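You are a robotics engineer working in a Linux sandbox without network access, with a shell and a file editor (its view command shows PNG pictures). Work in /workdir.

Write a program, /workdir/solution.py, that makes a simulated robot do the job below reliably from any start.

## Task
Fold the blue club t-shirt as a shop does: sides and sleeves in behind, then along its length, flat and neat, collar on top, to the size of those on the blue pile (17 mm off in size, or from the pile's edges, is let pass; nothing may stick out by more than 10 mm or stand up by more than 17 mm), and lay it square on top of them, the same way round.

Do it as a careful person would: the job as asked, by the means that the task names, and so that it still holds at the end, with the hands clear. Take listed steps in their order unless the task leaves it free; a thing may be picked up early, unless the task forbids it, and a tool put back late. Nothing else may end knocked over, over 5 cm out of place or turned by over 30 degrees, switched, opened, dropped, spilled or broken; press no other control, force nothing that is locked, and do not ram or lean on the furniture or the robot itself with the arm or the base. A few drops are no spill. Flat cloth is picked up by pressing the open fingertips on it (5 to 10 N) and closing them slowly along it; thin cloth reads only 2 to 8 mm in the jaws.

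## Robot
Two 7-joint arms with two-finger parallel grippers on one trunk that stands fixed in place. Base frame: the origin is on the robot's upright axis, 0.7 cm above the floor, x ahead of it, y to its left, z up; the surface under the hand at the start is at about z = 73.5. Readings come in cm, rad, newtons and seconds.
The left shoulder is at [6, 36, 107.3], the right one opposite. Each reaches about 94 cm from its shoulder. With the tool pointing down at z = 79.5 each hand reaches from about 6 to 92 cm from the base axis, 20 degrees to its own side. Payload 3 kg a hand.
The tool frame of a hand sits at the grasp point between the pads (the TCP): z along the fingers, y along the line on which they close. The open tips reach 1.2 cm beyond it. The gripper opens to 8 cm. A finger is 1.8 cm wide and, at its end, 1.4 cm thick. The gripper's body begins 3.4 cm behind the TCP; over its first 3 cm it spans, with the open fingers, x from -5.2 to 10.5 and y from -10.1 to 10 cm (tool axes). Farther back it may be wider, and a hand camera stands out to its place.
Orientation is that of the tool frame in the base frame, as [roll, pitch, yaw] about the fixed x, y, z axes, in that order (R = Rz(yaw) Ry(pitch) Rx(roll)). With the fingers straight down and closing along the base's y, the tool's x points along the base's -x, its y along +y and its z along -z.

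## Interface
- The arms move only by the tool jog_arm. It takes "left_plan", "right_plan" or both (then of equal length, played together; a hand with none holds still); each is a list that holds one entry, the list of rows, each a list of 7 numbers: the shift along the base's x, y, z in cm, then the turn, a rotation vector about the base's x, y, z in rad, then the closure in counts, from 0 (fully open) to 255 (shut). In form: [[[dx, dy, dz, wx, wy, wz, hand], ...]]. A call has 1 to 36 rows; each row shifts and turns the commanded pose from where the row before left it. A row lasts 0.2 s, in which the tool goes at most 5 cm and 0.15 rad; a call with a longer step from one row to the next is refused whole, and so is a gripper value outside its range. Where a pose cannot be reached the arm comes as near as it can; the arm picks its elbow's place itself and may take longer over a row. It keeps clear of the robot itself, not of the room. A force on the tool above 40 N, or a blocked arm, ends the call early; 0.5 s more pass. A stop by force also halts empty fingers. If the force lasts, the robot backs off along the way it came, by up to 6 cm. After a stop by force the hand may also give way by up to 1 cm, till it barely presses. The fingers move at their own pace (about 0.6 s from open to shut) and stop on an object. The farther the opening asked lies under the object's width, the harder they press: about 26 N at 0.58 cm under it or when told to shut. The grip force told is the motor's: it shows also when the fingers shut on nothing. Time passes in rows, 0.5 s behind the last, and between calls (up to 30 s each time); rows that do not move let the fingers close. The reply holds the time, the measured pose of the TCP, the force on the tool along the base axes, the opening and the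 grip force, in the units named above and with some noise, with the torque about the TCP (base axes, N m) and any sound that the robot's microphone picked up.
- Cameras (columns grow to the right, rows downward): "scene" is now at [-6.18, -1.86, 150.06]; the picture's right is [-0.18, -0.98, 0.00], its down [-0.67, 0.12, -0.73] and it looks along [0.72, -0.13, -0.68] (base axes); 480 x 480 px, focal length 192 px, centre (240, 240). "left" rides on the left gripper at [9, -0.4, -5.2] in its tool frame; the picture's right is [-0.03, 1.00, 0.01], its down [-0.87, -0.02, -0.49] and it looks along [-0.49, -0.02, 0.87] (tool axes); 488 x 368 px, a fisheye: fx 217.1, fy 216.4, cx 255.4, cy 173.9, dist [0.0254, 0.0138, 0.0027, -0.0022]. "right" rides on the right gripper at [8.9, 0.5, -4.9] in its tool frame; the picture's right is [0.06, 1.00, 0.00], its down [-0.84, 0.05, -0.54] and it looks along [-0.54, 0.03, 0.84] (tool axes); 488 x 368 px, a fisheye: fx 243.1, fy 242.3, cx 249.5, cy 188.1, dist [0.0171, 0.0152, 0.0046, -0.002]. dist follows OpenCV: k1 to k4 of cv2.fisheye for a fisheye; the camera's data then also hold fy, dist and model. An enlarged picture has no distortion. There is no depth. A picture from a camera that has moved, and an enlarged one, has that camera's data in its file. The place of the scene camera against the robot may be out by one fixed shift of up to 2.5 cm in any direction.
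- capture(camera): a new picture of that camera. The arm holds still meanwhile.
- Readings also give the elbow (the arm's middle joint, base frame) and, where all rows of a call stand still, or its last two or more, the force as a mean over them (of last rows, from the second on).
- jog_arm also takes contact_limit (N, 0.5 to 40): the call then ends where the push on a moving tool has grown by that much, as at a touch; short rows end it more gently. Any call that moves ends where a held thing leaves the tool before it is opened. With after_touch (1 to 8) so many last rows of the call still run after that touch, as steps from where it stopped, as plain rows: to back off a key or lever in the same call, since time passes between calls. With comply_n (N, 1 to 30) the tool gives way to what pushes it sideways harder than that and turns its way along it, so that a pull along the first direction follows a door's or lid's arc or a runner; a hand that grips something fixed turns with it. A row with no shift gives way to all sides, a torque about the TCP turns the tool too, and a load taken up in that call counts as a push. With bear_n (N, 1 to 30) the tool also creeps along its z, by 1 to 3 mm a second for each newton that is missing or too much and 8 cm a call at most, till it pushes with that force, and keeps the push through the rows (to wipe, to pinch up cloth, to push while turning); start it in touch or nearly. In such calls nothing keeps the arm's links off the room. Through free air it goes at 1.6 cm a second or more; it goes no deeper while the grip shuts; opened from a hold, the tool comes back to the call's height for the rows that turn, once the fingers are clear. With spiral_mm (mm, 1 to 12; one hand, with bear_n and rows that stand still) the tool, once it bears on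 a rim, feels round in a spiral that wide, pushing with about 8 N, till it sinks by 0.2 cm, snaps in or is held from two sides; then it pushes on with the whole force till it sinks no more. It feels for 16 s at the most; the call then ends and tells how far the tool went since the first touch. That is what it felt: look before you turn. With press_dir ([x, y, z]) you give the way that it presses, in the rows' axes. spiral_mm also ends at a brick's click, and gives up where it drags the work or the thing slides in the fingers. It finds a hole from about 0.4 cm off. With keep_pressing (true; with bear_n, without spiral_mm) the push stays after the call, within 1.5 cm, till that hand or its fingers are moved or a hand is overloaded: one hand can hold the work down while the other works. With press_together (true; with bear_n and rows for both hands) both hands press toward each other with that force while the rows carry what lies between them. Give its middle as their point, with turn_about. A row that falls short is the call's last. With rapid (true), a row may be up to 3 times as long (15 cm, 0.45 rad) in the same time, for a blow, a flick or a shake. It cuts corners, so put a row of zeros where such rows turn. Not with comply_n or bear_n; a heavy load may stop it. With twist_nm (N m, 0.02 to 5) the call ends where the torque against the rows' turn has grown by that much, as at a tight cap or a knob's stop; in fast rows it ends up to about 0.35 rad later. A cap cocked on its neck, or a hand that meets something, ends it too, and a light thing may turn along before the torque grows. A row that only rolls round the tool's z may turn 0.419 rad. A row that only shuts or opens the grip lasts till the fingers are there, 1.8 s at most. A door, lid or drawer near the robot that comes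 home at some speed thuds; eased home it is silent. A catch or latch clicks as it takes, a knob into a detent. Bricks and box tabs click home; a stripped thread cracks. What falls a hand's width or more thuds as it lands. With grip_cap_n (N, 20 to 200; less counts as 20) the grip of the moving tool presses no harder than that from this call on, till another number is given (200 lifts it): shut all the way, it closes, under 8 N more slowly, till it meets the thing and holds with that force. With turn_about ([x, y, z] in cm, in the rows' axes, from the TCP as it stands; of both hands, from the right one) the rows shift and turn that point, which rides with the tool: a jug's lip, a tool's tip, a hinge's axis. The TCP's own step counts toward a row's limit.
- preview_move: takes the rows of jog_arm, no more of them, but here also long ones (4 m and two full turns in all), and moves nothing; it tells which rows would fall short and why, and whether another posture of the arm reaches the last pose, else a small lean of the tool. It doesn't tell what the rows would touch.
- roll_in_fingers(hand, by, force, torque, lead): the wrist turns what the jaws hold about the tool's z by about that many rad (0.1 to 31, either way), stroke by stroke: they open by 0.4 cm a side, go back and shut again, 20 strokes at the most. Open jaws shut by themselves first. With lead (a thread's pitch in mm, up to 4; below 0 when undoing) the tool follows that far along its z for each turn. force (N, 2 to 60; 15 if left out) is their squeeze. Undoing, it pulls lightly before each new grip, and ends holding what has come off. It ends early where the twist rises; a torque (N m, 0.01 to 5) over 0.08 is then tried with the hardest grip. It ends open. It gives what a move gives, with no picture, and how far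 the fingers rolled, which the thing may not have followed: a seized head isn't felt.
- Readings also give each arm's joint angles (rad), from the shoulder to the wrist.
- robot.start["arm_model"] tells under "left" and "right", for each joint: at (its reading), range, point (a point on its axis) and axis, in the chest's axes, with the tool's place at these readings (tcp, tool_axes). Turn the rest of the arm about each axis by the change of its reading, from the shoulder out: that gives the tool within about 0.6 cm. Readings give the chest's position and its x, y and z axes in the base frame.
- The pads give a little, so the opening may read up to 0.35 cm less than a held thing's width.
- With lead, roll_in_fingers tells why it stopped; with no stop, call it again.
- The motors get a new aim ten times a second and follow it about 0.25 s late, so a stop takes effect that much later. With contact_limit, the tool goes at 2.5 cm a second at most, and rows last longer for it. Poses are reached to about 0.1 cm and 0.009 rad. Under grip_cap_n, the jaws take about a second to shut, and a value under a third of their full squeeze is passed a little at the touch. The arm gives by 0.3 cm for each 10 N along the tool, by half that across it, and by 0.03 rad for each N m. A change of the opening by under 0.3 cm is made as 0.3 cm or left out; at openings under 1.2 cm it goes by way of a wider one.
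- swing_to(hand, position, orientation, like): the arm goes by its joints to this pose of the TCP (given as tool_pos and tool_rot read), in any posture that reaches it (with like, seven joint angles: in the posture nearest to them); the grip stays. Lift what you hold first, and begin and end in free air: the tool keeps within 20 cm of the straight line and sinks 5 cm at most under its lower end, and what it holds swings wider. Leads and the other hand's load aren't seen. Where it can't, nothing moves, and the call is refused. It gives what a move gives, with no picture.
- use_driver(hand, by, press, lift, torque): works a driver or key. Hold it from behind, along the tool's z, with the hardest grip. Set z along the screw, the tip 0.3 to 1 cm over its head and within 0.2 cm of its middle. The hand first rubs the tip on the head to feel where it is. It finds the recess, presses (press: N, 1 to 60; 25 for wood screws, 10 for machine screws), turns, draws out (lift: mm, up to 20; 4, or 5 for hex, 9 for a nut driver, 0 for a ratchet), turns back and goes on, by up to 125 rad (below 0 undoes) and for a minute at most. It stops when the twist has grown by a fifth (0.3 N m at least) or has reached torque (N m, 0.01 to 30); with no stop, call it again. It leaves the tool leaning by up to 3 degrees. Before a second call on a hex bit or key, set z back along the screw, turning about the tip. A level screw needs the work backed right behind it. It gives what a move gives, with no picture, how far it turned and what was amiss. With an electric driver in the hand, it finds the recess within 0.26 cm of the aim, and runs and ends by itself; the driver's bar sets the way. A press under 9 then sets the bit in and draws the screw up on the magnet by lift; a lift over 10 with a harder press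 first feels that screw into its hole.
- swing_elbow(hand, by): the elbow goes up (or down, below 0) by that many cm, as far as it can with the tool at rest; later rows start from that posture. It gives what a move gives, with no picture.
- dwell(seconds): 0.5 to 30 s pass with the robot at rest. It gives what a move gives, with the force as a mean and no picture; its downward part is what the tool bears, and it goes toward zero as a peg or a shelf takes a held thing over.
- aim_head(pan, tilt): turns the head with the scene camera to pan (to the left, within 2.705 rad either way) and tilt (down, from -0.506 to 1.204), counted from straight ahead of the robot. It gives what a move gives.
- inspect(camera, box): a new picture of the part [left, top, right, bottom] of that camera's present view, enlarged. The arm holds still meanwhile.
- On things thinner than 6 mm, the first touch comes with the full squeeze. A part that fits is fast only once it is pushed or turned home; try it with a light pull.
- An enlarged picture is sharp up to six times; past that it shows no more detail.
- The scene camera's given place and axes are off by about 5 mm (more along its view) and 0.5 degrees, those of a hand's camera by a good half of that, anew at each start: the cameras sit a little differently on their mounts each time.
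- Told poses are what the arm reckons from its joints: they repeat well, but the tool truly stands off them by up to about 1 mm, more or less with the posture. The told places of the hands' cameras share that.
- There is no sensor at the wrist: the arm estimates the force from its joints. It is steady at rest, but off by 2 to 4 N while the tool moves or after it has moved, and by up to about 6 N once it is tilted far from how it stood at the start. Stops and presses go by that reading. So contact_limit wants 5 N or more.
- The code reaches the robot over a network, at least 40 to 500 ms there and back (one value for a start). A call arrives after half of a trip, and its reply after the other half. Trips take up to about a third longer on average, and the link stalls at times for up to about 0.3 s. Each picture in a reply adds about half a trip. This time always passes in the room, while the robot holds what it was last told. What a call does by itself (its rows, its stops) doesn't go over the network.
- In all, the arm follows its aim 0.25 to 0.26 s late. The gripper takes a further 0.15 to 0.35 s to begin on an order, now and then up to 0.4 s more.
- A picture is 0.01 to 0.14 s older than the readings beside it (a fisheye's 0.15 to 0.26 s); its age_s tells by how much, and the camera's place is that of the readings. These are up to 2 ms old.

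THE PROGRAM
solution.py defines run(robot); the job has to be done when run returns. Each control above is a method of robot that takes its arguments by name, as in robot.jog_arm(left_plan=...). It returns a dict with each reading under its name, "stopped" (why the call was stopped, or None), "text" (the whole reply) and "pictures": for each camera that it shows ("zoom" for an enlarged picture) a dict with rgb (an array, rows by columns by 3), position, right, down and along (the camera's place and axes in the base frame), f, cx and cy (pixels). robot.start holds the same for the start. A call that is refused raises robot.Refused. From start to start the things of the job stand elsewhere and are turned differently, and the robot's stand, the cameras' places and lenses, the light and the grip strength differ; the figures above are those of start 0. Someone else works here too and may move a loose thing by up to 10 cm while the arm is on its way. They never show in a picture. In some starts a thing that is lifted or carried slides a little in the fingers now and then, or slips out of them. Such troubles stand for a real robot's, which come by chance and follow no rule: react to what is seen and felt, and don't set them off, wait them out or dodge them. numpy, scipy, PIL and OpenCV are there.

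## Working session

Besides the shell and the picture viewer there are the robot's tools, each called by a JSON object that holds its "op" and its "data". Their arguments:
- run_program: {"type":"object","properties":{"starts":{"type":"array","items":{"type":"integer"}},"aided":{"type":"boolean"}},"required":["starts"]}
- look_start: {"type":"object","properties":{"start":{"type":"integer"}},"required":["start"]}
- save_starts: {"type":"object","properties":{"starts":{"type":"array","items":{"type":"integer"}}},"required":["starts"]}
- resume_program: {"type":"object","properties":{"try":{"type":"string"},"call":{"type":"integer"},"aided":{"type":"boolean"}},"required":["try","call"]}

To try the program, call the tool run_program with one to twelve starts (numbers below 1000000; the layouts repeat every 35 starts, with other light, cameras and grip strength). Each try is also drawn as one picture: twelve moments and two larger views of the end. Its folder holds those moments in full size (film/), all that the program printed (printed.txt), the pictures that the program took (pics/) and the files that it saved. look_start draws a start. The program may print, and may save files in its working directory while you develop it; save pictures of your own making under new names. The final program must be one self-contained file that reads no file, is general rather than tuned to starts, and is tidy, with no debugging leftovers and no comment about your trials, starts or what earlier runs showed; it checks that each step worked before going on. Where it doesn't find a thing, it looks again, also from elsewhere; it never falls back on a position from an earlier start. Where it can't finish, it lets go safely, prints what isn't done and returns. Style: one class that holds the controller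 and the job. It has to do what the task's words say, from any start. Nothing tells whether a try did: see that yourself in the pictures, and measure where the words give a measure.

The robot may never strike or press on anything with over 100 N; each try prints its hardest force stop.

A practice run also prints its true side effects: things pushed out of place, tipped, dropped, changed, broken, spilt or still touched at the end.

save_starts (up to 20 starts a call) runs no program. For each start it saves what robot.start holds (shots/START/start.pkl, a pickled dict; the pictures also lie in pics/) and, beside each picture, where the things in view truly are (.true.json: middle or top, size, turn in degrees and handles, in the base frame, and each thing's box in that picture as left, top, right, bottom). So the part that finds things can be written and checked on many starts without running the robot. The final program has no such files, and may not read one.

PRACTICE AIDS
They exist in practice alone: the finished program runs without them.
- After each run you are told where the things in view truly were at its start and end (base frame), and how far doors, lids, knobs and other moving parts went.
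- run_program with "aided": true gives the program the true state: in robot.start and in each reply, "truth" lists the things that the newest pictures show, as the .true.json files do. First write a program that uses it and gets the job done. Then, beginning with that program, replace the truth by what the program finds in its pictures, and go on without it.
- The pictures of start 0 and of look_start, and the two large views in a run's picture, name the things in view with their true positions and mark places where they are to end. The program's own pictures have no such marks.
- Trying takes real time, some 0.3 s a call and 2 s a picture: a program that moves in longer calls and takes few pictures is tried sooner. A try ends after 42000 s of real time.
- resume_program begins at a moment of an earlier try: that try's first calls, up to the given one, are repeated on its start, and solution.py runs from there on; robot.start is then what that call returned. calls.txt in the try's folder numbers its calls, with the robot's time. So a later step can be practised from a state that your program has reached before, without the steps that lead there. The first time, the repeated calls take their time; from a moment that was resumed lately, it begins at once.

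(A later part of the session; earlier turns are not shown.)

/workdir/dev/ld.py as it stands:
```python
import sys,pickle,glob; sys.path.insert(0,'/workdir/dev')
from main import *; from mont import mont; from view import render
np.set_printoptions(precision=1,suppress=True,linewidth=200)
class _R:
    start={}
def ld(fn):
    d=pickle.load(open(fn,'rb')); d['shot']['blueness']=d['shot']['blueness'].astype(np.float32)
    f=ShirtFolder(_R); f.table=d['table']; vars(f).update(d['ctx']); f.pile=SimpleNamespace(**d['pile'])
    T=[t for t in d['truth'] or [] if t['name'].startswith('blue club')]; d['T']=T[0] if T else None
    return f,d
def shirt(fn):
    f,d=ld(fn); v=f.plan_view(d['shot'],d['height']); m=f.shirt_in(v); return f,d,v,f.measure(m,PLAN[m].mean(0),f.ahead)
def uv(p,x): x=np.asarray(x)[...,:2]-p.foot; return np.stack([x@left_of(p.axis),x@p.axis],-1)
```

```bash
cd /workdir && sed -n 780,1070p dev/main.py
```

```text
        """Lets the shirt hang from both hands and lays its lower side toward the robot."""
        span = self.span() - 0.5
        self.move(self.lifted(5), *(self.pair(ahead, height, span, np.pi / 2) for ahead, height
                                    in ((14, 42), (-2, 41), (8, 34), (35, 14), (33, 4))))
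        self.release(HANDS)
        self.shirt_at = self.spot(22, 0)

    def lay_by_hem(self, view, left, right):
        """Hangs the shirt from the corners of its hem and lays it down with the collar away."""
        across = unit(left.point - right.point)
        grips = {hand: self.grip(hand, tip.point - self.inset(1.5) * tip.out - 0.3 * SIDE[hand] * across,
                                 left_of(across)) for hand, tip in zip(HANDS, (left, right))}
        self.move(self.on_own_sides(grips))
        self.pinch(grips, 3.2, view)
        span = self.span()
        end = min(3, EASY_REACH - 37 - self.origin @ self.ahead)
        self.move(self.lifted(5), self.pair(20, 36, span, np.pi),
                  self.pair(end + 45, 45, span, np.pi))
        self.move(*(self.pair(end + ahead, height, span, np.pi) for ahead, height
                    in ((44, 42.5), (38, 39), (23, 24), (8, 8), (0, 2.2))), step=4)
        self.release(HANDS)
        self.shirt_at = self.spot(end + 22, 0)

    def lay_by_shoulders(self, view, shirt):
        """Hangs the shirt from its shoulders and draws it flat onto the table, hem first."""
        half = 0.43 * shirt.width
        tops = dict(zip(HANDS, self.ends(shirt, [half, -half])[1]))
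        points = {hand: self.place(shirt, SIDE[hand] * half, tops[hand] - self.inset(1.3)) for hand in HANDS}
        if self.misses > 2 or not all(self.in_reach(hand, points[hand]) for hand in HANDS):
            self.lay_by_hem(view, *(SimpleNamespace(point=self.extreme(shirt, side, -1),
                                                    out=unit(side * left_of(shirt.axis) - shirt.axis))
                                    for side in (1, -1)))
            return
        self.pinch({hand: self.grip(hand, points[hand], heading(bearing(shirt.axis) + 0.35 * SIDE[hand]))
                    for hand in HANDS}, 3.2, view)
        span, drop = self.span(), 1.24 * shirt.width
        left = 8 if self.in_reach("right", self.spot(drop, 8 - half)) else 0
        self.move(self.lifted(6), self.pair(18, drop - 1, span, 0.35),
                  self.pair(8, drop + 6, span, 0.35, left))
        self.move(*(self.pair(ahead, height, span, 0.35, left) for ahead, height
                    in ((-4, drop + 2), (4, drop - 5), (drop - 5.5, 7), (drop, 2.6))), step=4)
        self.release(HANDS)
        self.shirt_at = self.spot(22, 0)

    def side_grips(self, far, shirt, sleeve_inset, hem_inset):
        """Poses on the side of the hand `far`: its own at the sleeve, the other's at the hem."""
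        near, side = OTHER[far], SIDE[far]
        corner = self.extreme(shirt, side, -1, hem_inset)
        corner += max(0, self.near + 0.8 - corner @ self.ahead) * shirt.axis
        return {far: self.grip(far, self.extreme(shirt, side, 0.2, sleeve_inset) - 0.3 * shirt.axis, shirt.axis),
                near: self.grip(near, corner, -shirt.axis)}

    def unroll_sleeve(self, view, shirt):
        """Draws the shirt sideways, which rolls the trailing sleeve out from under itself.

        Toward the things on the mat the hands go with their narrow side first.
        """
        leftward, offset = left_of(self.ahead), self.offset(shirt)
        if offset < 3:
            shift = (min(12, self.mat - 19 - self.origin @ leftward) - offset) * leftward
            grips = {hand: self.pose(hand, self.place(shirt, shirt.width / 2 + u, v), 1.8, -leftward)
                     for hand, u, v in (("left", 1, 0.73 * shirt.length), ("right", -2, 2.5))}
        else:
            shift = (-1 - offset) * leftward
            grips = self.side_grips("right", shirt, 2.2, 3)
        with self.side_by_side(grips):
            self.slide(grips, view, shift)
        self.shirt_at = self.shirt_at + shift

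    # ----------------------------------------------------------------- folding

    def turn_over(self, starts, goals, rise, opening):
        """Carries pinched cloth over in an arc and lets go; after a slip it is laid back."""
        arc = []
        for angle in np.linspace(0, np.pi, 9):
            arc.append({})
            for hand in HANDS:
                change = goals[hand] - starts[hand]
                arc[-1][hand] = starts[hand] + change * (1 - np.cos(angle)) / 2
                arc[-1][hand][2] += rise * np.linalg.norm(change[:2]) / 2 * np.sin(angle)
        try:
            self.move(*arc, step=4)
        except RuntimeError:
            here = self.lifted(0)
            done = np.argmin([sum(np.linalg.norm((poses[hand] - here[hand])[:3]) for hand in HANDS)
                              for poses in arc])
            self.move(*arc[done::-1], step=4)
            self.release(HANDS, opening)
            raise
        self.release(HANDS, opening, 1.5 * unit((goals["left"] - starts["left"])[:2]))

    def on_own_sides(self, poses):
        """These poses raised and moved sideways, so that the arms can pass each other."""
        leftward, clear = left_of(self.ahead), {}
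        for hand, pose in poses.items():
            aside = max(0, 18 - SIDE[hand] * (pose[:2] - self.origin) @ leftward)
            ahead = max(0, 40 - (pose[:2] - SHOULDER[hand][:2]) @ self.ahead)
            clear[hand] = np.r_[pose[:2] + SIDE[hand] * aside * leftward + ahead * self.ahead, 14, pose[3], 0, 0]
        return clear

    @contextmanager
    def side_by_side(self, grips):
        """Lets each hand come in from its own side, and leave that way."""
        self.move(self.on_own_sides(grips))
        try:
            yield
        finally:
            self.move(self.lifted(1.5), self.on_own_sides(self.lifted(0)))

    def fold_side(self, far, view, shirt, lines, slack):
        """Folds the side of the hand `far` in.

        `lines` tells how far from the middle the fold lies at the sleeve and at the hem, and
        `slack` by how much the sleeve will lengthen as it is pulled straight.
        """
        outward = SIDE[far] * left_of(shirt.axis)
        grips = self.side_grips(far, shirt, self.inset(1.2), self.inset(1.3))
        goals = {}
        for hand, line in zip(grips, lines + [SLEEVE_LOSS - slack / 2, HEM_LOSS]):
            flap = (grips[hand][:2] - shirt.foot) @ outward - line
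            goals[hand] = np.r_[grips[hand][:2] - 2 * flap * outward, 2.6, grips[hand][3], 0.3 * outward]
            if not self.reaches(hand, goals[hand]):
                goals[hand] = self.grip(hand, goals[hand][:2], -heading(grips[hand][3])) + [0, 0, 1, 0, 0, 0]
        with self.side_by_side(grips):
            self.pinch(grips, 2.8, view)
            self.turn_over(grips, goals, 0.85, 2.8)

    def fold_sides(self, view, shirt):
        """Folds both sides in to the pile's width, a little narrower toward the hem."""
        half = shirt.width / 2
        wanted = (self.pile.width - NARROWER) / 2
        slack = {hand: max(0, 0.795 - self.sleeve_reach(shirt, SIDE[hand])) * shirt.length for hand in HANDS}
        for _ in range(7):
            top, hem = (self.borders(shirt.mask, shirt.foot, shirt.axis, stations * shirt.length)
                        for stations in (np.linspace(0.62, 0.85, 9), np.linspace(0.05, 0.25, 9)))
            lines = {hand: np.array([np.median(top[hand]), np.median(hem[hand])]) for hand in HANDS}
            unfolded = [hand for hand in ("right", "left") if lines[hand][0] - lines[hand][1] > 3]
            if not unfolded:
                return
            hand = unfolded[0]
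            target = lines[hand][1] - half + wanted
            if len(unfolded) == 1:
                error = lines[OTHER[hand]] + target - 2 * wanted
                if np.abs(error).max() > 2.5:
                    raise RuntimeError("a side fold came out crooked")
                target -= 0.7 * error
            try:
                self.fold_side(hand, view, shirt, target, slack[hand])
            except RuntimeError as setback:
                print(f"The side fold is tried again: {setback}.")
            view, shirt = self.look_at_shirt()
        raise RuntimeError("the sides could not be folded")

    def fold_length(self):
        """Folds the hem over to the collar, first drawing the strip near if need be."""
        view, strip = self.look_at_shirt()
        if abs(strip.width - self.pile.width + NARROWER.mean()) > 1.8 or strip.length < 1.8 * self.pile.length:
            raise RuntimeError("the folded sides do not match the pile")
        landing = strip.length - 2.9
        pull = max(0, self.place(strip, 0, landing) @ self.ahead - EASY_REACH)
        halves = self.borders(strip.mask, strip.foot, strip.axis, [2, 3, 4])
        grips, starts, goals = {}, {}, {}
        for hand in HANDS:
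            outward = SIDE[hand] * left_of(strip.axis)
            u = SIDE[hand] * max(np.median(halves[hand]) - 1.9, 5.3)
            hem = self.ends(strip, [u])[0][0]
            grips[hand] = self.pose(hand, self.place(strip, u, hem + self.inset(0.7)), 2.2, outward, -0.3 * outward)
            starts[hand] = grips[hand] + [*(-pull * strip.axis), 0.5, 0, 0, 0]
            goals[hand] = self.pose(hand, self.place(strip, u, landing - pull - hem), 3.7, outward,
                                    -0.3 * outward - 0.25 * strip.axis)
        with self.side_by_side(grips):
            self.pinch(grips, 3.6, view)
            self.turn_over(starts, goals, 0.73, 3.6)
        self.shirt_at = self.place(strip, 0, strip.length - pull - 9)

    # ---------------------------------------------------------------- stacking

    def carry_to_pile(self):
        """Lifts the folded shirt by its fold and lays it on the pile, collar first, front up."""
        self.look_at_pile()
        view, parcel = self.look_at_shirt(1.2)
        pile = self.pile
        if abs(parcel.width - pile.width) > 2.4 or abs(parcel.length - pile.length) > 4:
            raise RuntimeError("the folded shirt does not match the pile")
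        quarter = min((np.pi / 2, -np.pi / 2), key=lambda turn: max(
            abs(bearing(parcel.axis) + turn - self.easy_yaw("right", parcel.foot)),
            abs(bearing(pile.axis) - turn - self.easy_yaw("right", pile.foot))))
        yaw = bearing(parcel.axis) + quarter
        self.pinch({"right": np.r_[self.place(parcel, 0, 3.2), 2.8, yaw, 0.22 * parcel.axis]},
                   8, view, force=10)

        def over_pile(v, height, lean=0.0):
            return {"right": np.r_[self.place(pile, 0, v), pile.height + height,
                                   bearing(pile.axis) - quarter, lean * pile.axis]}

        drop, lean = pile.length - 4, 0.35 - 0.15 * max(0, pile.axis @ left_of(self.ahead))
        self.move(*({"right": np.r_[self.place(parcel, 0, v), height, yaw, 0, 0]}
                    for v, height in ((5.5, 11), (13, 20), (13, pile.height + drop + 5))),
                  over_pile(drop + 7, drop + 5), step=4)
        self.follow_pile()
        self.move(over_pile(drop + 7, drop + 1.5), over_pile(drop + 1, drop - 1), over_pile(11.5, 10),
                  over_pile(7.6, 5.5, lean / 2), over_pile(5.5, 2.7, lean), step=3)
        self.release(["right"], 4.8, -2 * pile.axis)

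    def follow_pile(self):
        """Goes by the pile's emblem, seen past the hanging shirt, if the pile has been moved."""
        pile = self.pile
        found = self.emblem_near(self.picture("right"), pile.height, pile.emblem)
        if found is not None and 1.5 < np.linalg.norm(found[0] - pile.emblem) < 15:
            turn = heading(bearing(found[1]) - bearing(pile.emblem_axis))
            turn = np.array([turn, left_of(turn)])
            pile.centre, pile.foot = found[0] + (np.array([pile.centre, pile.foot]) - pile.emblem) @ turn
            pile.axis = pile.axis @ turn
            pile.emblem, pile.emblem_axis = found

    def over_stack(self, xy, height, turn=0.0):
        """The right hand with its open fingers across the pile."""
        pose = self.pose("right", self.pile.centre, height, -self.pile.axis)
        return {"right": np.r_[xy, height, pose[3] + turn, 0, 0]}

    def touch_stack(self):
        """The height at which the fingertips bear lightly on the stack."""
        self.press(self.over_stack(self.pile.centre, self.pile.height + 3.2), 8, None, 5)
        touch = self.now("right")[2]
        self.move(self.lifted(5, ["right"]))
        return touch

    def pat_flat(self, touch):
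        """Presses the folds down with the fingertips."""
        spots = [(0, 2), (0, 7), (0, 12), (0, 17), (3, 14), (3, 8), (3, 2), (-3, 2), (-3, 8), (-3, 14)]
        self.move(*(self.over_stack(self.place(self.pile, u, v), touch + height)
                    for u, v in spots for height in (4, 0.8, 0, 0, 4)))

    def square_up(self, touch):
        """Nudges the shirt till it lies square on the pile, and checks its edges."""
        pile = self.pile
        for nudges_left in range(5, -1, -1):
            stack = self.folded_shirt(self.picture_from_above(pile.centre, 30), pile.height + 2.4, pile.centre)
            if stack is None:
                raise RuntimeError("the shirt does not lie folded and front up on the pile")
            shift = pile.centre - stack.centre
            turn = wrap(bearing(pile.emblem_axis) - bearing(stack.emblem_axis))
            if not nudges_left or np.linalg.norm(shift) < 0.5 and abs(turn) < 0.055:
                break
            start = stack.centre - pile.axis
            end = start + shift + min(0.6, np.linalg.norm(shift)) * unit(shift)
            self.move(*(self.over_stack(start, touch + height, -1.2 * turn) for height in (8, 1, 0.1)))
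            self.move(self.over_stack(end, touch + 0.1), step=0.4)
            self.move(self.lifted(5, ["right"]))
        excess = np.array([stack.length - pile.length, stack.width - pile.width])
        edges = np.abs(np.array([pile.axis, left_of(pile.axis)]) @ shift) + excess / 2
        if max(*excess, *edges) > TOLERANCE or abs(turn) > 0.15:
            raise RuntimeError("the shirt does not lie square on the pile")

    def persist(self, step):
        """Gives a step three tries."""
        for _ in range(2):
            try:
                return step()
            except RuntimeError as setback:
                print(f"Trying again: {setback}.")
                self.let_go()
        return step()

    def fold_and_carry(self):
        self.fold_sides(*self.spread())
        self.persist(self.fold_length)
        self.persist(self.carry_to_pile)

    def run(self):
        try:
            self.survey()
            self.persist(self.fold_and_carry)
            touch = self.touch_stack()
            self.pat_flat(touch)
            self.square_up(touch)
            print("The shirt lies folded on the pile.")
        except RuntimeError as failure:
            print(f"Not done: {failure}.")
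        if self.origin is not None:
            with suppress(RuntimeError):
                self.let_go()


def run(robot):
    ShirtFolder(robot).run()
```

```bash
cd /workdir && cat dev/hook.py && cat dev/build.sh && cat dev/t6.py && python3 dev/t6.py runs/031*
```

```text
# ---- development hook ----
import time, pickle, traceback
_log=open('log.txt','w',buffering=1)
_arm=open('arm.txt','w',buffering=1)
def print(*a): _log.write(' '.join(map(str,a))+'\n')
np.set_printoptions(precision=1,suppress=True,linewidth=200)
class Stop(BaseException): pass
def _brief(r):
    if isinstance(r,SimpleNamespace) and hasattr(r,'length'):
        return 'c%s a%.1f L%.1f W%.1f'%(r.centre,np.degrees(bearing(r.axis)),r.length,r.width)+(' h%.2f e%s ea%.1f'%(r.height,r.emblem,np.degrees(bearing(r.emblem_axis))) if hasattr(r,'height') else '')
    if isinstance(r,tuple): return ' '.join(_brief(x) for x in r)
    if isinstance(r,(bool,np.bool_,str,float,int)): return str(r)
    return ''
class Dev(ShirtFolder):
    LIMIT=1e9; STOP_AT=None; REAL=1e9
    def __init__(s,robot):
        super().__init__(robot); s.n=0; s.t0=time.time(); s.k=0; s.depth=0; s.marks=None
    def call(s,name,**k):
        if s.state.get('t',0)>s.LIMIT or time.time()-s.t0>s.REAL: raise Stop('limit')
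        s.n+=1; t=s.state.get('t',0)
        if name=='swing_to': print('      swing',s.n,k['hand'],np.array(s.state[k['hand']+'_joint angles']))
        r=super().call(name,**k)
        for l in r['text'].split('\n'):
            if not l.startswith(('t:','left_','right_','chest','head','taken','left joints','right joints','stops so far','hardest press')) and 'of its own' not in l: print('      >',s.n,name,l[:200])
        if name in('jog_arm','swing_to'):
            c=99 if s.mat is None else np.array(s.state['right_elbow'][:2])@left_of(s.ahead)-s.mat+100
            _arm.write('%d %s t%.1f wall %.0f '%(s.n,name[:5],s.state['t'],c)+' | '.join('%s e%s q%s'%(s.now(h),np.array(s.state[h+'_elbow']).round(),np.array(s.state[h+'_joint angles'])) for h in HANDS)+'\n')
            if c<11: print('      ! elbow to wall %.0f'%c,s.n)
        return r
    def truth(s):
        for t in s.state.get('truth',[]):
            if t['name'].startswith('blue club'): return t
    def picture(s,cam):
        s.shot=super().picture(cam); s.shot['name']=cam; return s.shot
    def keep(s,tag,height=0.4,centre=None):
        s.k+=1; sh={k:v for k,v in s.shot.items()}
        s.kept=dict(tag=tag,shot=sh,table=s.table,height=height,centre=centre,truth=s.state.get('truth'),pinch=[],n=s.n,
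                    ctx={k:getattr(s,k) for k in ('ahead','near','mat','origin','shirt_at')},pile=s.slim(s.pile),hands={h:s.now(h) for h in HANDS})
        s.kept['shot']['blueness']=sh['blueness'].astype(np.float16); s.flush()
    def slim(s,p): return None if p is None else {k:v for k,v in vars(p).items() if k!='mask'}
    def flush(s): pickle.dump(s.kept,open('v%02d_%s.pkl'%(s.k,s.kept['tag']),'wb'))
    def look_at_shirt(s,height=0.4):
        v,p=super().look_at_shirt(height); s.keep('shirt',height,s.shirt_at); t=s.truth()
        print('    look',s.n,_brief(p),'area %.0f'%(p.mask.sum()/25),'flat/sl',int(s.body_is_flat(p)),'%.3f %.3f off %.1f'%(s.sleeve_reach(p,1),s.sleeve_reach(p,-1),s.offset(p)),'open',t and t['lies_open'],'top %.1f'%(t['top_z']-s.table) if t else '')
        return v,p
    def look_at_pile(s):
        super().look_at_pile(); s.keep('pile',s.pile.height-.7,s.pile.centre); print('    pile',s.n,_brief(s.pile))
    def follow_pile(s):
        e=s.pile.emblem; super().follow_pile(); s.keep('over',s.pile.height,s.pile.centre); f=s.emblem_near(s.shot,s.pile.height,e); t=s.truth()
        print('    over: emblem moved',f and f[0]-e,'hang',t and (s.tool('right')[0][2]-np.array([t['neck']]+t['own_corners'][:2])[:,2]))
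    def folded_shirt(s,shot,height,near):
        r=super().folded_shirt(shot,height,near); t=s.truth()
        if height>5.2 and r is not None and s.pile: print('    stack',s.n,'off',uv(s.pile,r.centre)-[0,s.pile.length/2],'emb',uv(s.pile,r.emblem)-uv(s.pile,s.pile.emblem),'ang %.1f L%.1f W%.1f'%(np.degrees(bearing(r.emblem_axis)-bearing(s.pile.emblem_axis)),r.length,r.width),t and 'top %.1f'%(t['top_z']-s.table))
        return r
    def recognise(s,p):
        f=super().recognise(p); print('    fit %.2f axis %.0f crease %d hem %d sleeves %d'%(f.match,np.degrees(bearing(f.axis)),f.crease,len(f.hem),len(f.sleeves))); return f
    def slide(s,grips,view,shift):
        s.kept['pinch']+=[g for g in grips.values()]; s.flush(); super().slide(grips,view,shift); print('    slide',s.n,shift)
    def release(s,hands,*a,**k):
        s.lastw={h:s.state[h+'_gripper_width'] for h in HANDS}; super().release(hands,*a,**k)
    def plan_view(s,shot,height=0.4):
        s.lastview=super().plan_view(shot,height)
        if height==0.7: s.keep('trail',0.7,s.spot(16,0))
        return s.lastview
    def pinch(s,grips,opening,view=None,**k):
        s.kept['pinch']+=[g for g in grips.values()]; s.flush(); t=s.state['t']
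        try: super().pinch(grips,opening,view,**k)
        except RuntimeError: print('    MISS',getattr(s,'lastw','')); raise
        finally:
            m=''
            if view is not None:
                a=s.lastview.seen&(np.linalg.norm(PLAN-next(iter(grips.values()))[:2],axis=2)<6); m='diff %.2f'%np.mean(s.lastview.cloth[a]!=view.cloth[a])
            print('    pinch',s.n,m,*['%s %s lean%.2f F%.0f w%.2f'%(h[0],s.now(h)[:3],np.linalg.norm(s.now(h)[4:]),s.state[h+'_force'][2],s.state[h+'_gripper_width']) for h in grips],'dt %.1f'%(s.state['t']-t))
    def survey(s):
        super().survey(); s.keep('pile',s.pile.height-.7,s.pile.centre)
        print('    table %.2f yaw %.1f near %.1f mat %.1f origin %s pile %s'%(s.table,np.degrees(bearing(s.ahead)),s.near,s.mat,s.origin,_brief(s.pile)))
    def zoom(s,xy,h=2,R=17):
        c=s.call('capture',camera='scene')['pictures']['scene']; d=np.r_[xy,s.table+h]-c['position']; z=d@c['along']
        u,v=c['cx']+c['f']*(d@c['right'])/z,c['cy']+c['f']*(d@c['down'])/z; r=c['f']*R/z
        s.call('inspect',camera='scene',box=[int(u-r),int(v-r),int(u+r),int(v+r)])
    def top(s,tag):
        s.call('capture',camera='right'); t=s.truth(); print('    top',tag,s.n,t and '%.1f'%(t['top_z']-s.table),t and (np.array(t['own_corners'])[:,2]-s.table))
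    def final_zoom(s):
        s.zoom(s.pile.centre,5)
        for t in s.state.get('truth',[]):
            if 't-shirt' in t['name']: print('    truth',{k:v for k,v in t.items() if k not in('box','name')})
def _stage(name):
    inner=getattr(Dev,name)
    def f(s,*a,**k):
        print('%s n%d t%.0f real%.0f'%(name,s.n,s.state.get('t',0),time.time()-s.t0),*[x for x in a if isinstance(x,(str,float))])
        if name==s.STOP_AT: raise Stop(name)
        try: r=inner(s,*a,**k)
        finally:
            if name=='square_up': s.keep('stack',s.pile.height+1.7,s.pile.centre)
        if _brief(r): print('    ->',_brief(r))
        return r
    setattr(Dev,name,f)
for _n in 'survey pick draw_out lay_hanging_side_out lay_by_hem unroll_sleeve lay_by_shoulders fold_side fold_length carry_to_pile touch_stack pat_flat square_up let_go'.split():
    if hasattr(Dev,_n): _stage(_n)
def go(d,f):
    try: f()
    except Stop as e: print('STOP',e)
    except Exception: print(traceback.format_exc())
    print('end n%d t%.0f real%.0f'%(d.n,d.state.get('t',0),time.time()-d.t0)); d.LIMIT=d.REAL=1e9
    if d.pile is not None: d.final_zoom()
def run(robot):
    d=Dev(robot); go(d,d.run)
def uv(p,x): x=np.asarray(x)[...,:2]-p.foot; return np.stack([x@left_of(p.axis),x@p.axis],-1)
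cd /workdir; cat dev/main.py dev/hook.py > solution.py; echo "$1" >> solution.py; python3 -c "import ast;ast.parse(open('solution.py').read())"
exec(open('dev/ld.py').read())
for run in sys.argv[1:]:
    st=glob.glob(run+'/v*stack.pkl')
    if not st: continue
    A=[shirt(x) for x in sorted(glob.glob(run+'/v*shirt.pkl'))[-4:]]; g,k=ld(sorted(st)[-1]); pl=g.pile
    if not k['T']: continue
    print(run[5:],end=' ')
    for f,d,v,s in [a for a in A if a[3].length>35][-1:]:
        b=f.borders(s.mask,s.foot,s.axis,[3,20,37]); print('strip L%.1f W'%s.length,b['left']+b['right'],'neck',uv(s,d['T']['neck']),'top %.1f'%(d['T']['top_z']-f.table),end=' ')
    for f,e,v,p in A[-1:]: print('parcel L%.1f W%.1f neck'%(p.length,p.width),uv(p,e['T']['neck']),'hem',uv(p,e['T']['own_corners'][:2])[:,1],'top %.1f'%(e['T']['top_z']-f.table),end='')
    T=k['T']; m=g.plan_view(k['shot'],5.2).cloth; pl.mask=m; b=g.ends(pl,[6,0,-6])[0]; sd=g.borders(m,pl.foot,pl.axis,[2,9,16]); P=[t for t in k['truth'] if 'folded' in t['name']]
    S=lambda c:sorted(uv(pl,c).round(1).tolist(),key=lambda q:(q[1]>9,q[0]))
    print('\n   pile L%.1f W%.1f | fold'%(pl.length,pl.width),b,'sides',sd['left'],sd['right'],'neck',uv(pl,T['neck']),'hem',uv(pl,T['own_corners'][:2])[:,1],'top %.1f'%(T['top_z']-g.table),'\n   corners',S(T['corners']),'pile',P and S(max(P,key=lambda t:t['top_z'])['corners']))
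031_start19 strip L43.7 W [14.3 15.4 18.4] neck [ 0.2 41.7] top 4.0 parcel L21.9 W17.8 neck [-1.9 18.5] hem [20.1 19.9] top 4.3
   pile L22.0 W18.3 | fold [-1.4 -1.4 -0.8] sides [ 8.6  9.4 10.1] [7.9 8.4 8.6] neck [ 1.5 20.1] hem [15.6 16.6] top 7.2 
   corners [[-7.1, -0.8], [7.8, -1.2], [-3.8, 22.0], [8.6, 19.5]] pile [[-7.7, -0.7], [6.2, -0.6], [-10.1, 19.5], [8.6, 19.8]]
031_start31 strip L42.7 W [13.4 14.5 18.3] neck [ 0.7 42.1] top 4.3 parcel L21.0 W17.4 neck [-1.4 19.7] hem [20.3 19.7] top 4.6
   pile L22.0 W18.3 | fold [-1.4 -0.5  0.8] sides [7.5 8.4 9.4] [7.2 8.4 8.2] neck [ 1.5 21.1] hem [16.9 18.7] top 7.1 
   corners [[-7.0, 1.3], [7.4, -1.3], [-6.5, 21.6], [9.4, 19.3]] pile [[-6.8, -0.7], [7.0, -0.5], [-9.5, 19.4], [9.2, 19.8]]
031_start6 strip L43.7 W [16.  18.7 18.9] neck [-0.3 42.3] top 3.9 parcel L21.4 W18.4 neck [-1.  19.6] hem [20.9 20.6] top 4.0
   pile L21.9 W18.3 | fold [-0.7 -1.  -0.6] sides [9.1 9.4 9.1] [9.4 9.6 8.9] neck [-0.3 20.9] hem [18.9 18.3] top 6.9 
   corners [[-9.2, 0.4], [9.1, -0.1], [-8.1, 20.1], [7.5, 20.5]] pile [[-7.1, -0.5], [6.6, -0.3], [-9.6, 19.8], [9.0, 19.9]]
```

```bash
cd /workdir && cut -c1-190 runs/031_start2/log.txt | head -120
```

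```text
NARROWER [0.9 5.4]
survey n0 t0 real0
      > 7 jog_arm stopped in row 30 (left hand): the force on the tool changed by as much as was asked; the commanded pose now lies on the row's line, as far along as the tool got
    table 73.28 yaw 12.2 near 46.5 mat 16.5 origin [49.9 -3.9] pile c[ 83.8 -38.4] a-16.0 L21.7 W18.1 h4.12 e[ 82.6 -37.2] ea-16.0
    look 18 c[74.1 -7.2] a12.2 L18.7 W22.2 area 360 flat/sl 0 0.897 0.953 off -8.4 open 0.24 top 7.2
    fit 0.45 axis 117 crease 2 hem 0 sleeves 0
pick n18 t31 real24 right
    pinch 24 diff 0.12 r [ 83.2 -16.7   1.3] lean0.08 F5 w0.30 dt 8.7
draw_out n24 t43 real54 right
    pinch 30  l [67.5  3.1  1.5] lean0.01 F6 w0.68 dt 9.6
lay_hanging_side_out n30 t60 real226
    look 35 c[75.7 -0.3] a16.7 L30.4 W32.1 area 1003 flat/sl 0 1.004 0.929 off -0.8 open 0.64 top 4.6
    fit 0.89 axis 24 crease 8 hem 2 sleeves 1
lay_by_hem n35 t71 real339
    pinch 41 diff 0.03 l [57.9  7.9  1.4] lean0.01 F6 w0.42 r [ 71.2 -16.8   1.7] lean0.01 F6 w0.38 dt 11.1
    look 47 c[65.3 -3. ] a6.9 L34.6 W32.6 area 1135 flat/sl 0 0.818 0.760 off -3.6 open 0.74 top 3.3
    fit 0.85 axis -141 crease 12 hem 1 sleeves 1
pick n47 t108 real581 left
    pinch 53 diff 0.22 l [46.4  9.4  1.4] lean0.01 F4 w0.41 dt 11.2
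draw_out n53 t125 real653 left
    pinch 59  r [61.3 -4.8  1.4] lean0.01 F4 w0.56 dt 11.0
lay_hanging_side_out n59 t145 real831
    look 66 c[81.5  5. ] a-49.5 L30.5 W25.8 area 748 flat/sl 0 0.504 0.697 off -11.0 open 0.48 top 4.7
    fit 0.83 axis -24 crease 2 hem 2 sleeves 2
lay_by_hem n66 t161 real969
    pinch 72 diff 0.06 l [78.6 25.5  1.7] lean0.01 F5 w0.26 r [65.7  4.1  1.5] lean0.01 F5 w0.56 dt 11.4
    look 78 c[66.  -1.4] a8.1 L37.2 W30.1 area 1136 flat/sl 0 0.737 0.711 off -1.8 open 0.74 top 2.9
    fit 0.84 axis 15 crease 14 hem 2 sleeves 0
lay_by_shoulders n78 t199 real1189
    pinch 83 diff 0.10 l [76.9 13.   1.4] lean0.01 F5 w0.30 r [ 82.  -12.3   1.5] lean0.06 F6 w0.20 dt 12.0
    look 89 c[69.8  0.4] a14.3 L44.0 W31.8 area 1370 flat/sl 1 0.594 0.652 off 0.3 open 0.89 top 2.3
    fit 0.91 axis 16 crease 24 hem 2 sleeves 0
unroll_sleeve n89 t226 real1355
    slide 96 [-2.5 11.4]
    look 99 c[65.8  6.2] a-1.3 L41.7 W31.8 area 1303 flat/sl 0 0.601 0.695 off 4.3 open 0.85 top 2.2
    fit 0.88 axis -1 crease 22 hem 1 sleeves 0
lay_by_shoulders n99 t252 real1428
    pinch 104 diff 0.09 l [80.9 19.3  1.4] lean0.00 F5 w0.38 r [81.3 -7.9  1.6] lean0.12 F7 w0.53 dt 16.0
    look 110 c[70.9  0.7] a12.6 L43.3 W31.9 area 1384 flat/sl 1 0.617 0.687 off 0.1 open 0.9 top 2.4
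    fit 0.92 axis 11 crease 22 hem 2 sleeves 1
unroll_sleeve n110 t284 real1646
    slide 117 [-2.5 11.5]
    look 120 c[67.8 11.1] a9.5 L43.0 W32.1 area 1421 flat/sl 1 0.637 0.757 off 10.5 open 0.92 top 2.0
    fit 0.94 axis 9 crease 22 hem 2 sleeves 1
unroll_sleeve n120 t312 real1728
      > 122 jog_arm left hand out of reach, approached as far as the arm can: row 5 (row 5: the arm would meet the other arm; short by 3.7 cm and 0.0 rad)
Spreading goes on after a setback: a pose was out of reach.
    look 127 c[67.6 10.9] a9.6 L42.9 W32.0 area 1410 flat/sl 1 0.637 0.756 off 10.3 open 0.92 top 2.0
    fit 0.93 axis 9 crease 22 hem 2 sleeves 1
unroll_sleeve n127 t328 real1740
      > 129 jog_arm left hand out of reach, approached as far as the arm can: row 5 (row 5: the arm would meet the other arm; short by 1.2 cm and 0.0 rad)
Spreading goes on after a setback: a pose was out of reach.
    look 134 c[67.6 11.1] a9.6 L42.9 W32.1 area 1419 flat/sl 1 0.637 0.758 off 10.5 open 0.92 top 2.0
    fit 0.93 axis 9 crease 22 hem 2 sleeves 1
unroll_sleeve n134 t344 real1753
      > 136 jog_arm left hand out of reach, approached as far as the arm can: row 5 (row 5: the arm would meet the other arm; short by 1.2 cm and 0.0 rad)
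Spreading goes on after a setback: a pose was out of reach.
    look 141 c[67.5 11. ] a9.7 L43.1 W32.1 area 1417 flat/sl 1 0.635 0.755 off 10.5 open 0.92 top 2.0
    fit 0.93 axis 9 crease 22 hem 2 sleeves 1
unroll_sleeve n141 t359 real1766
      > 143 jog_arm left hand out of reach, approached as far as the arm can: row 5 (row 5: the arm would meet the other arm; short by 0.8 cm and 0.0 rad)
Spreading goes on after a setback: a pose was out of reach.
    look 148 c[67.7 10.9] a9.6 L42.7 W32.1 area 1411 flat/sl 1 0.638 0.760 off 10.3 open 0.92 top 2.0
    fit 0.93 axis 9 crease 22 hem 2 sleeves 1
unroll_sleeve n148 t376 real1779
      > 150 jog_arm left hand out of reach, approached as far as the arm can: row 5 (row 5: the arm would meet the other arm; short by 1.2 cm and 0.0 rad)
Spreading goes on after a setback: a pose was out of reach.
    look 155 c[67.7 10.9] a9.6 L42.8 W32.0 area 1410 flat/sl 1 0.637 0.757 off 10.3 open 0.92 top 2.0
    fit 0.93 axis 9 crease 22 hem 2 sleeves 1
lay_by_shoulders n155 t390 real1790
lay_by_hem n155 t390 real1790
    pinch 161 diff 0.04 l [45.4 21.4  1.4] lean0.01 F7 w0.24 r [50.  -6.2  1.4] lean0.01 F6 w0.33 dt 8.3
    look 167 c[65.8 -0.2] a12.7 L36.6 W32.0 area 1203 flat/sl 0 0.748 0.772 off 0.4 open 0.79 top 2.4
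    fit 0.85 axis 15 crease 14 hem 2 sleeves 0
lay_by_shoulders n167 t422 real1951
    pinch 172 diff 0.10 l [76.1 16.1  1.4] lean0.01 F4 w0.36 r [ 82.2 -10.6   1.5] lean0.10 F4 w0.31 dt 16.3
    look 178 c[70.3 -0.4] a14.0 L44.3 W31.7 area 1422 flat/sl 1 0.661 0.649 off -0.7 open 0.92 top 2.2
    fit 0.93 axis 13 crease 24 hem 2 sleeves 0
unroll_sleeve n178 t452 real2147
    slide 185 [-2.7 12.3]
    look 188 c[67.3 10.9] a12.0 L43.5 W32.1 area 1471 flat/sl 1 0.688 0.792 off 10.8 open 0.96 top 1.6
    fit 0.94 axis 9 crease 24 hem 2 sleeves 1
unroll_sleeve n188 t479 real2234
      > 190 jog_arm left hand out of reach, approached as far as the arm can: row 5 (row 5: the arm would meet the other arm; short by 2.3 cm and 0.0 rad)
Spreading goes on after a setback: a pose was out of reach.
    look 195 c[67.3 11.1] a12.1 L43.9 W32.3 area 1479 flat/sl 1 0.687 0.787 off 11.0 open 0.96 top 1.6
    fit 0.94 axis 12 crease 24 hem 2 sleeves 1
unroll_sleeve n195 t495 real2246
      > 197 jog_arm left hand out of reach, approached as far as the arm can: row 5 (row 5: the arm would meet the other arm; short by 1.6 cm and 0.0 rad)
Spreading goes on after a setback: a pose was out of reach.
    look 202 c[67.1 10.9] a12.2 L43.6 W32.2 area 1469 flat/sl 1 0.686 0.788 off 10.9 open 0.96 top 1.6
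    fit 0.94 axis 9 crease 24 hem 2 sleeves 1
unroll_sleeve n202 t510 real2258
      > 204 jog_arm left hand out of reach, approached as far as the arm can: row 5 (row 5: the arm would meet the other arm; short by 1.6 cm and 0.0 rad)
Spreading goes on after a setback: a pose was out of reach.
    look 209 c[67.2 10.9] a12.1 L43.6 W32.1 area 1468 flat/sl 1 0.688 0.790 off 10.7 open 0.96 top 1.6
    fit 0.94 axis 12 crease 24 hem 2 sleeves 1
unroll_sleeve n209 t526 real2271
      > 211 jog_arm left hand out of reach, approached as far as the arm can: row 5 (row 5: the arm would meet the other arm; short by 1.3 cm and 0.0 rad)
Spreading goes on after a setback: a pose was out of reach.
    look 216 c[67.2 10.9] a12.2 L43.6 W32.1 area 1467 flat/sl 1 0.686 0.789 off 10.8 open 0.96 top 1.6
    fit 0.94 axis 12 crease 22 hem 2 sleeves 1
unroll_sleeve n216 t541 real2283
      > 218 jog_arm left hand out of reach, approached as far as the arm can: row 5 (row 5: the arm would meet the other arm; short by 1.5 cm and 0.0 rad)
Spreading goes on after a setback: a pose was out of reach.
    look 223 c[67.2 11.1] a12.3 L43.8 W32.2 area 1476 flat/sl 1 0.685 0.788 off 11.0 open 0.96 top 1.6
    fit 0.94 axis 9 crease 22 hem 2 sleeves 2
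lay_by_shoulders n223 t557 real2296
lay_by_hem n223 t557 real2296
    pinch 229 diff 0.05 l [44.5 20.9  1.4] lean0.01 F4 w0.35 r [50.1 -6.8  1.4] lean0.01 F6 w0.23 dt 10.0
    look 235 c[66.1 -0. ] a13.7 L36.8 W31.9 area 1200 flat/sl 0 0.769 0.746 off 0.6 open 0.79 top 2.2
    fit 0.85 axis 16 crease 14 hem 2 sleeves 0
lay_by_shoulders n235 t592 real2447
    pinch 240 diff 0.11 l [76.4 16.4  1.5] lean0.01 F6 w0.51 r [ 82.1 -10.2   1.5] lean0.10 F7 w0.34 dt 16.2
    look 246 c[70.3 -0. ] a13.4 L44.1 W32.1 area 1399 flat/sl 1 0.627 0.626 off -0.4 open 0.89 top 2.3
    fit 0.92 axis 15 crease 24 hem 2 sleeves 0
unroll_sleeve n246 t626 real2589
    slide 253 [-2.6 12. ]
    look 256 c[67.2 10.5] a10.2 L43.7 W32.3 area 1441 flat/sl 1 0.638 0.740 off 10.1 open 0.94 top 2.3
    fit 0.93 axis 10 crease 22 hem 2 sleeves 0
```

```bash
cd /workdir && awk '$1>=110 && $1<=126' runs/031_start2/arm.txt | cut -c1-230; echo; grep -n -B6 -A8 "40 N\|stopped" runs/031_start31/log.txt | sed -n 12,60p | cut -c1-220
```

```text
111 jog_a t292.6 wall 56 [76.6 20.6 14.2  1.7 -0.  -0. ] e[ 32.  23. 123.] q[ 0.6  0.8 -0.5  1.4  0.4  1.   1.7] | [ 55.8 -21.   14.    1.8   0.    0. ] e[ 19. -24. 135.] q[ 1.1  0.3 -0.8  2.3  0.4  0.6 -1.8]
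112 jog_a t295.3 wall 68 [77.  19.3 10.8  1.7 -0.  -0. ] e[ 33.  23. 121.] q[ 0.6  0.9 -0.5  1.4  0.5  1.   1.7] | [49.3  9.9 10.8  1.8  0.   0. ] e[ 16. -13. 128.] q[ 1.4  0.7 -0.6  1.9  0.5  0.7 -1.3]
114 jog_a t298.6 wall 70 [76.8 19.5  1.7  1.7  0.   0. ] e[ 34.  23. 116.] q[ 0.6  1.1 -0.4  1.3  0.5  0.8  1.7] | [49.1 10.2  1.8  1.8  0.  -0. ] e[ 18. -10. 123.] q[ 1.3  0.8 -0.5  1.8  0.6  0.6 -1.3]
115 jog_a t300.2 wall 70 [76.9 19.5  1.5  1.7  0.  -0. ] e[ 35.  23. 116.] q[ 0.5  1.1 -0.4  1.3  0.5  0.8  1.7] | [49.  10.3  1.5  1.8  0.  -0. ] e[ 18. -10. 123.] q[ 1.3  0.8 -0.5  1.8  0.6  0.6 -1.3]
116 jog_a t302.8 wall 73 [74.5 30.9  1.3  1.7  0.  -0. ] e[ 35.  26. 119.] q[ 0.4  1.  -0.4  1.6  0.5  0.7  1.5] | [46.6 21.7  1.5  1.8  0.  -0. ] e[ 17.  -7. 118.] q[ 1.3  1.  -0.4  1.5  0.5  0.8 -1.1]
117 jog_a t303.9 wall 72 [74.3 31.1  6.8  1.7  0.   0. ] e[ 33.  26. 123.] q[ 0.5  0.8 -0.5  1.6  0.5  0.8  1.5] | [46.6 21.8  7.1  1.8 -0.  -0. ] e[ 17.  -8. 121.] q[ 1.3  0.9 -0.5  1.5  0.5  0.8 -1.1]
118 jog_a t306.6 wall 55 [74.3 31.  14.2  1.7  0.   0. ] e[ 31.  27. 126.] q[ 0.5  0.7 -0.5  1.6  0.4  0.9  1.5] | [ 55.8 -21.1  14.1   1.8   0.    0. ] e[ 19. -25. 135.] q[ 1.1  0.3 -0.8  2.3  0.4  0.6 -1.8]
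119 jog_a t311.8 wall 59 [59.3 35.  30.  -1.4  0.  -0. ] e[ 14.  36. 139.] q[ 0.2 -0.  -0.2  2.2  0.   1.  -1.3] | [58.2 10.7 40.9  3.2  0.4  0. ] e[ 15. -22. 135.] q[ 1.3  0.3 -0.6  1.6 -0.1  0.9 -2.4]
121 jog_a t318.0 wall 51 [51.5 14.9 14.   0.2 -0.  -0. ] e[ 19.  29. 137.] q[ 0.6  0.2 -0.1  2.4  0.1  0.5  0.6] | [ 83.6 -14.9  14.    3.3   0.1   0. ] e[ 36. -25. 114.] q[ 0.4  1.1 -0.4  0.9  0.4  1.1 -3.2]
122 jog_a t320.1 wall 53 [50.8 -1.8 11.3  0.2 -0.  -0. ] e[ 22.  22. 132.] q[ 0.7  0.5 -0.   2.1  0.   0.6  0.8] | [82.  -7.3 10.8  3.3  0.2  0. ] e[ 35. -23. 115.] q[ 0.4  1.1 -0.1  1.   0.1  0.9 -3. ]
123 jog_a t322.5 wall 49 [51.5 14.7 14.   0.2  0.   0. ] e[ 19.  29. 136.] q[ 0.6  0.2 -0.1  2.4  0.   0.5  0.6] | [ 83.7 -15.   14.    3.3   0.1   0. ] e[ 37. -27. 114.] q[ 0.3  1.1 -0.1  0.9  0.1  1.1 -3.1]
124 jog_a t323.7 wall 49 [51.5 14.7 14.   0.2  0.   0. ] e[ 19.  29. 136.] q[ 0.6  0.2 -0.1  2.4  0.   0.5  0.6] | [ 83.7 -15.1  14.    3.3   0.1   0. ] e[ 37. -27. 115.] q[ 0.3  1.1 -0.1  0.9  0.1  1.1 -3.1]
125 jog_a t324.7 wall 49 [51.6 14.8 22.5  0.2  0.   0. ] e[ 14.  32. 139.] q[ 0.6  0.  -0.1  2.4 -0.   0.8  0.6] | [ 83.7 -15.1  22.3   3.3   0.1   0. ] e[ 36. -28. 118.] q[ 0.3  1.  -0.1  0.9  0.1  1.2 -3.1]
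126 jog_a t327.5 wall 56 [59.4 35.  30.1 -1.4 -0.  -0. ] e[ 14.  36. 139.] q[ 0.3  0.  -0.3  2.2  0.   1.  -1.3] | [58.   9.3 41.2  3.2  0.4  0. ] e[ 17. -25. 136.] q[ 0.9  0.2 -0.1  1.7 -0.3  0.9 -2.3]

--
21-    fit 0.90 axis -10 crease 22 hem 2 sleeves 0
22-unroll_sleeve n58 t142 real867
23-    slide 65 [-2.1 -8.6]
24-    look 68 c[67.1 -2.8] a-10.7 L42.6 W31.8 area 1395 flat/sl 1 0.790 0.645 off 0.4 open 0.94 top 2.2
25-    fit 0.93 axis -7 crease 22 hem 2 sleeves 1
26-unroll_sleeve n68 t164 real962
27:      > 74 jog_arm the right wrist leant on something, up to 40 N
28:      > 74 jog_arm stopped in row 6 (right hand): the arm was blocked (hand on the other arm); the commanded pose is now the measured one
29-      > 75 jog_arm the left forearm leant on something, up to 7 N
30:Spreading goes on after a setback: the arm was stopped: stopped in row 6 (right hand): the arm was blocked (hand on the other arm); the commanded pose is now the measured one.
31-      swing 79 left [-1.4  0.9  1.7  2.1 -0.9  1.4 -1.2]
32-    look 80 c[68.8  2.3] a-8.7 L42.5 W31.5 area 1428 flat/sl 1 0.795 0.741 off 6.1 open 0.96 top 2.6
33-    fit 0.95 axis -7 crease 20 hem 2 sleeves 2
34-unroll_sleeve n80 t194 real1026
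35-    slide 87 [-1.6 -6.9]
36-    look 90 c[66.6 -2.9] a-5.0 L42.3 W31.5 area 1437 flat/sl 1 0.807 0.779 off 1.0 open 0.98 top 1.8
37-    fit 0.94 axis -5 crease 20 hem 2 sleeves 2
38-unroll_sleeve n90 t215 real1092
```

```bash
cd /workdir && grep -v "^    fit" runs/031_start23/log.txt | cut -c1-170 | head -90; ls runs/031_start23/*.pkl | xargs -n1 basename | tr '\n' ' '
```

```text
NARROWER [0.2 2.4]
survey n0 t0 real0
      > 7 jog_arm stopped in row 16 (left hand): the force on the tool changed by as much as was asked; the commanded pose now lies on the row's line, as far along as the
      ! elbow to wall 11 9
    table 75.18 yaw -6.0 near 28.2 mat 40.5 origin [39.1  8.3] pile c[ 46.3 -30.7] a8.1 L21.5 W18.0 h3.22 e[ 44.8 -30.1] ea8.1
    look 18 c[51.3  2.8] a-28.6 L20.8 W20.4 area 344 flat/sl 0 0.645 0.688 off -11.7 open 0.24 top 7.2
pick n18 t32 real27 right
    pinch 24 diff 0.04 r [58.4 -6.8  1.4] lean0.00 F6 w0.44 dt 9.0
draw_out n24 t45 real69 right
    pinch 30  l [65.3  6.5  1.4] lean0.00 F7 w0.28 dt 7.0
lay_hanging_side_out n30 t61 real235
    look 35 c[67.1  3. ] a-4.9 L28.9 W30.7 area 901 flat/sl 0 0.995 0.881 off -2.1 open 0.61 top 4.6
lay_by_hem n35 t74 real362
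    pinch 41 diff 0.03 l [55.2 17.1  1.5] lean0.01 F6 w0.39 r [54.9 -9.4  1.6] lean0.01 F7 w0.62 dt 12.0
    look 47 c[59.4  3.9] a-14.5 L40.3 W31.2 area 1298 flat/sl 0 0.757 0.673 off -3.8 open 0.86 top 3.4
lay_by_shoulders n47 t114 real597
    pinch 52 diff 0.07 l [77.6 12.9  1.4] lean0.01 F7 w0.44 r [ 70.5 -12.8   1.5] lean0.00 F5 w0.35 dt 17.6
    look 60 c[62.2 14.1] a-5.8 L42.6 W31.3 area 1332 flat/sl 1 0.653 0.644 off 8.2 open 0.89 top 2.3
unroll_sleeve n60 t149 real815
    slide 67 [-1.  -9.1]
    look 70 c[61.  6.] a-3.3 L42.1 W31.7 area 1378 flat/sl 1 0.745 0.668 off 0.4 open 0.94 top 3.1
unroll_sleeve n70 t173 real914
    slide 77 [0.9 8.7]
    look 80 c[61.6 14.1] a-4.3 L42.3 W31.7 area 1379 flat/sl 1 0.712 0.685 off 8.3 open 0.94 top 2.4
unroll_sleeve n80 t203 real1006
    slide 87 [-1.  -9.3]
    look 90 c[60.6  5.3] a-3.3 L42.1 W31.7 area 1405 flat/sl 1 0.800 0.683 off -0.4 open 0.95 top 2.1
unroll_sleeve n90 t227 real1079
    slide 97 [1.  9.5]
    look 100 c[61.4 14.4] a-4.0 L42.2 W31.7 area 1376 flat/sl 1 0.707 0.685 off 8.7 open 0.94 top 2.4
unroll_sleeve n100 t254 real1148
    slide 107 [-1.  -9.6]
    look 110 c[60.4  5.1] a-3.4 L42.3 W31.8 area 1410 flat/sl 1 0.802 0.685 off -0.6 open 0.96 top 2.1
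unroll_sleeve n110 t276 real1227
    slide 117 [1.  9.6]
    look 120 c[61.4 14.4] a-3.8 L42.2 W31.7 area 1373 flat/sl 1 0.705 0.684 off 8.7 open 0.95 top 2.4
lay_by_shoulders n120 t305 real1297
    pinch 125 diff 0.01 l [79.3 26.8  1.4] lean0.01 F5 w0.41 r [77.1 -0.2  1.5] lean0.05 F5 w0.30 dt 15.3
    look 133 c[62.2 13.6] a-5.9 L42.3 W31.2 area 1334 flat/sl 1 0.670 0.656 off 7.7 open 0.91 top 2.6
unroll_sleeve n133 t337 real1503
    slide 140 [-0.9 -8.6]
    look 143 c[61.  6.] a-3.3 L42.1 W31.7 area 1391 flat/sl 1 0.766 0.674 off 0.4 open 0.94 top 2.8
unroll_sleeve n143 t361 real1603
    slide 150 [0.9 8.7]
    look 153 c[61.7 14.3] a-4.8 L42.3 W31.7 area 1385 flat/sl 1 0.710 0.692 off 8.4 open 0.95 top 2.2
unroll_sleeve n153 t389 real1679
    slide 160 [-1.  -9.4]
    look 163 c[60.4  5.3] a-3.9 L42.1 W31.8 area 1409 flat/sl 1 0.793 0.692 off -0.5 open 0.95 top 2.1
unroll_sleeve n163 t413 real1760
    slide 170 [1.  9.5]
    look 173 c[61.3 14.6] a-4.7 L42.2 W31.7 area 1380 flat/sl 1 0.707 0.690 off 8.7 open 0.96 top 2.1
unroll_sleeve n173 t441 real1830
    slide 180 [-1.  -9.7]
    look 183 c[60.3  5.4] a-3.4 L42.2 W31.8 area 1411 flat/sl 1 0.795 0.688 off -0.3 open 0.96 top 2.0
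unroll_sleeve n183 t464 real1913
    slide 190 [1.  9.4]
    look 193 c[61.  14.4] a-4.2 L42.1 W31.7 area 1380 flat/sl 1 0.711 0.690 off 8.6 open 0.96 top 2.0
lay_by_shoulders n193 t491 real1976
    pinch 198 diff 0.01 l [79.2 26.7  1.4] lean0.01 F6 w0.41 r [76.5 -0.4  1.4] lean0.00 F7 w0.28 dt 16.8
    look 206 c[62.5 14.1] a-4.7 L42.6 W31.5 area 1345 flat/sl 1 0.634 0.671 off 8.4 open 0.9 top 2.8
unroll_sleeve n206 t523 real2180
    slide 213 [-1.  -9.4]
    look 216 c[61.2  5.7] a-2.5 L42.3 W32.0 area 1402 flat/sl 1 0.758 0.689 off 0.2 open 0.93 top 2.9
unroll_sleeve n216 t548 real2272
    slide 223 [0.9 8.9]
    look 226 c[61.6 13.5] a-6.0 L42.5 W31.8 area 1402 flat/sl 1 0.723 0.708 off 7.5 open 0.95 top 2.1
unroll_sleeve n226 t577 real2356
    slide 233 [-0.9 -8.4]
      swing 236 right [-0.9  0.1  1.8  1.9 -0.5  1.  -2.1]
    look 237 c[60.6  5.5] a-5.0 L42.3 W31.9 area 1424 flat/sl 1 0.805 0.708 off -0.4 open 0.96 top 1.9
unroll_sleeve n237 t604 real2421
    slide 244 [1.  9.4]
    look 247 c[61.4 14.7] a-6.0 L42.3 W31.8 area 1388 flat/sl 1 0.705 0.711 off 8.7 open 0.95 top 2.0
unroll_sleeve n247 t630 real2474
    slide 254 [-1.  -9.6]
    look 257 c[60.4  5.4] a-4.9 L42.4 W31.9 area 1425 flat/sl 1 0.810 0.712 off -0.5 open 0.98 top 1.9
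unroll_sleeve n257 t652 real2521
    slide 264 [1.  9.6]
    look 267 c[61.3 14.6] a-5.4 L42.4 W31.7 area 1392 flat/sl 1 0.704 0.710 off 8.6 open 0.96 top 1.9
lay_by_shoulders n267 t680 real2575
    pinch 272 diff 0.02 l [79.3 26.5  1.4] lean0.01 F6 w0.48 r [76.3 -0.3  1.4] lean0.01 F4 w0.21 dt 15.6
    look 280 c[62.2 13.9] a-4.5 L42.7 W31.9 area 1386 flat/sl 1 0.694 0.691 off 8.1 open 0.94 top 2.3
unroll_sleeve n280 t716 real2710
    slide 287 [-1.  -9.1]
    look 290 c[60.9  5.8] a-2.3 L42.3 W32.4 area 1420 flat/sl 1 0.782 0.711 off 0.3 open 0.96 top 2.1
unroll_sleeve n290 t741 real2765
    slide 297 [0.9 8.7]
    look 300 c[61.3 13.8] a-4.5 L42.5 W32.3 area 1409 flat/sl 1 0.714 0.718 off 8.0 open 0.97 top 1.9
unroll_sleeve n300 t769 real2818
    slide 307 [-0.9 -8.9]
v01_pile.pkl v02_shirt.pkl v03_trail.pkl v04_shirt.pkl v05_shirt.pkl v06_shirt.pkl v07_shirt.pkl v08_shirt.pkl v09_shirt.pkl v10_shirt.pkl v11_shirt.pkl v12_shirt.pkl v13_shirt.pkl v14_shirt.pkl v15_shirt.pkl v16_shirt.pkl v17_shirt.pkl v18_shirt.pkl v19_shirt.pkl v20_shirt.pkl v21_shirt.pkl v22_shirt.pkl v23_shirt.pkl v24_shirt.pkl v25_shirt.pkl v26_shirt.pkl v27_shirt.pkl v28_shirt.pkl v29_shirt.pkl v30_shirt.pkl v31_shirt.pkl v32_shirt.pkl v33_shirt.pkl v34_shirt.pkl v35_shirt.pkl v36_shirt.pkl v37_shirt.pkl v38_shirt.pkl v39_shirt.pkl v40_shirt.pkl v41_shirt.pkl v42_shirt.pkl v43_shirt.pkl v44_shirt.pkl v45_shirt.pkl v46_shirt.pkl v47_shirt.pkl v48_shirt.pkl v49_shirt.pkl v50_shirt.pkl v51_shirt.pkl v52_shirt.pkl v53_shirt.pkl v54_shirt.pkl v55_shirt.pkl 
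```

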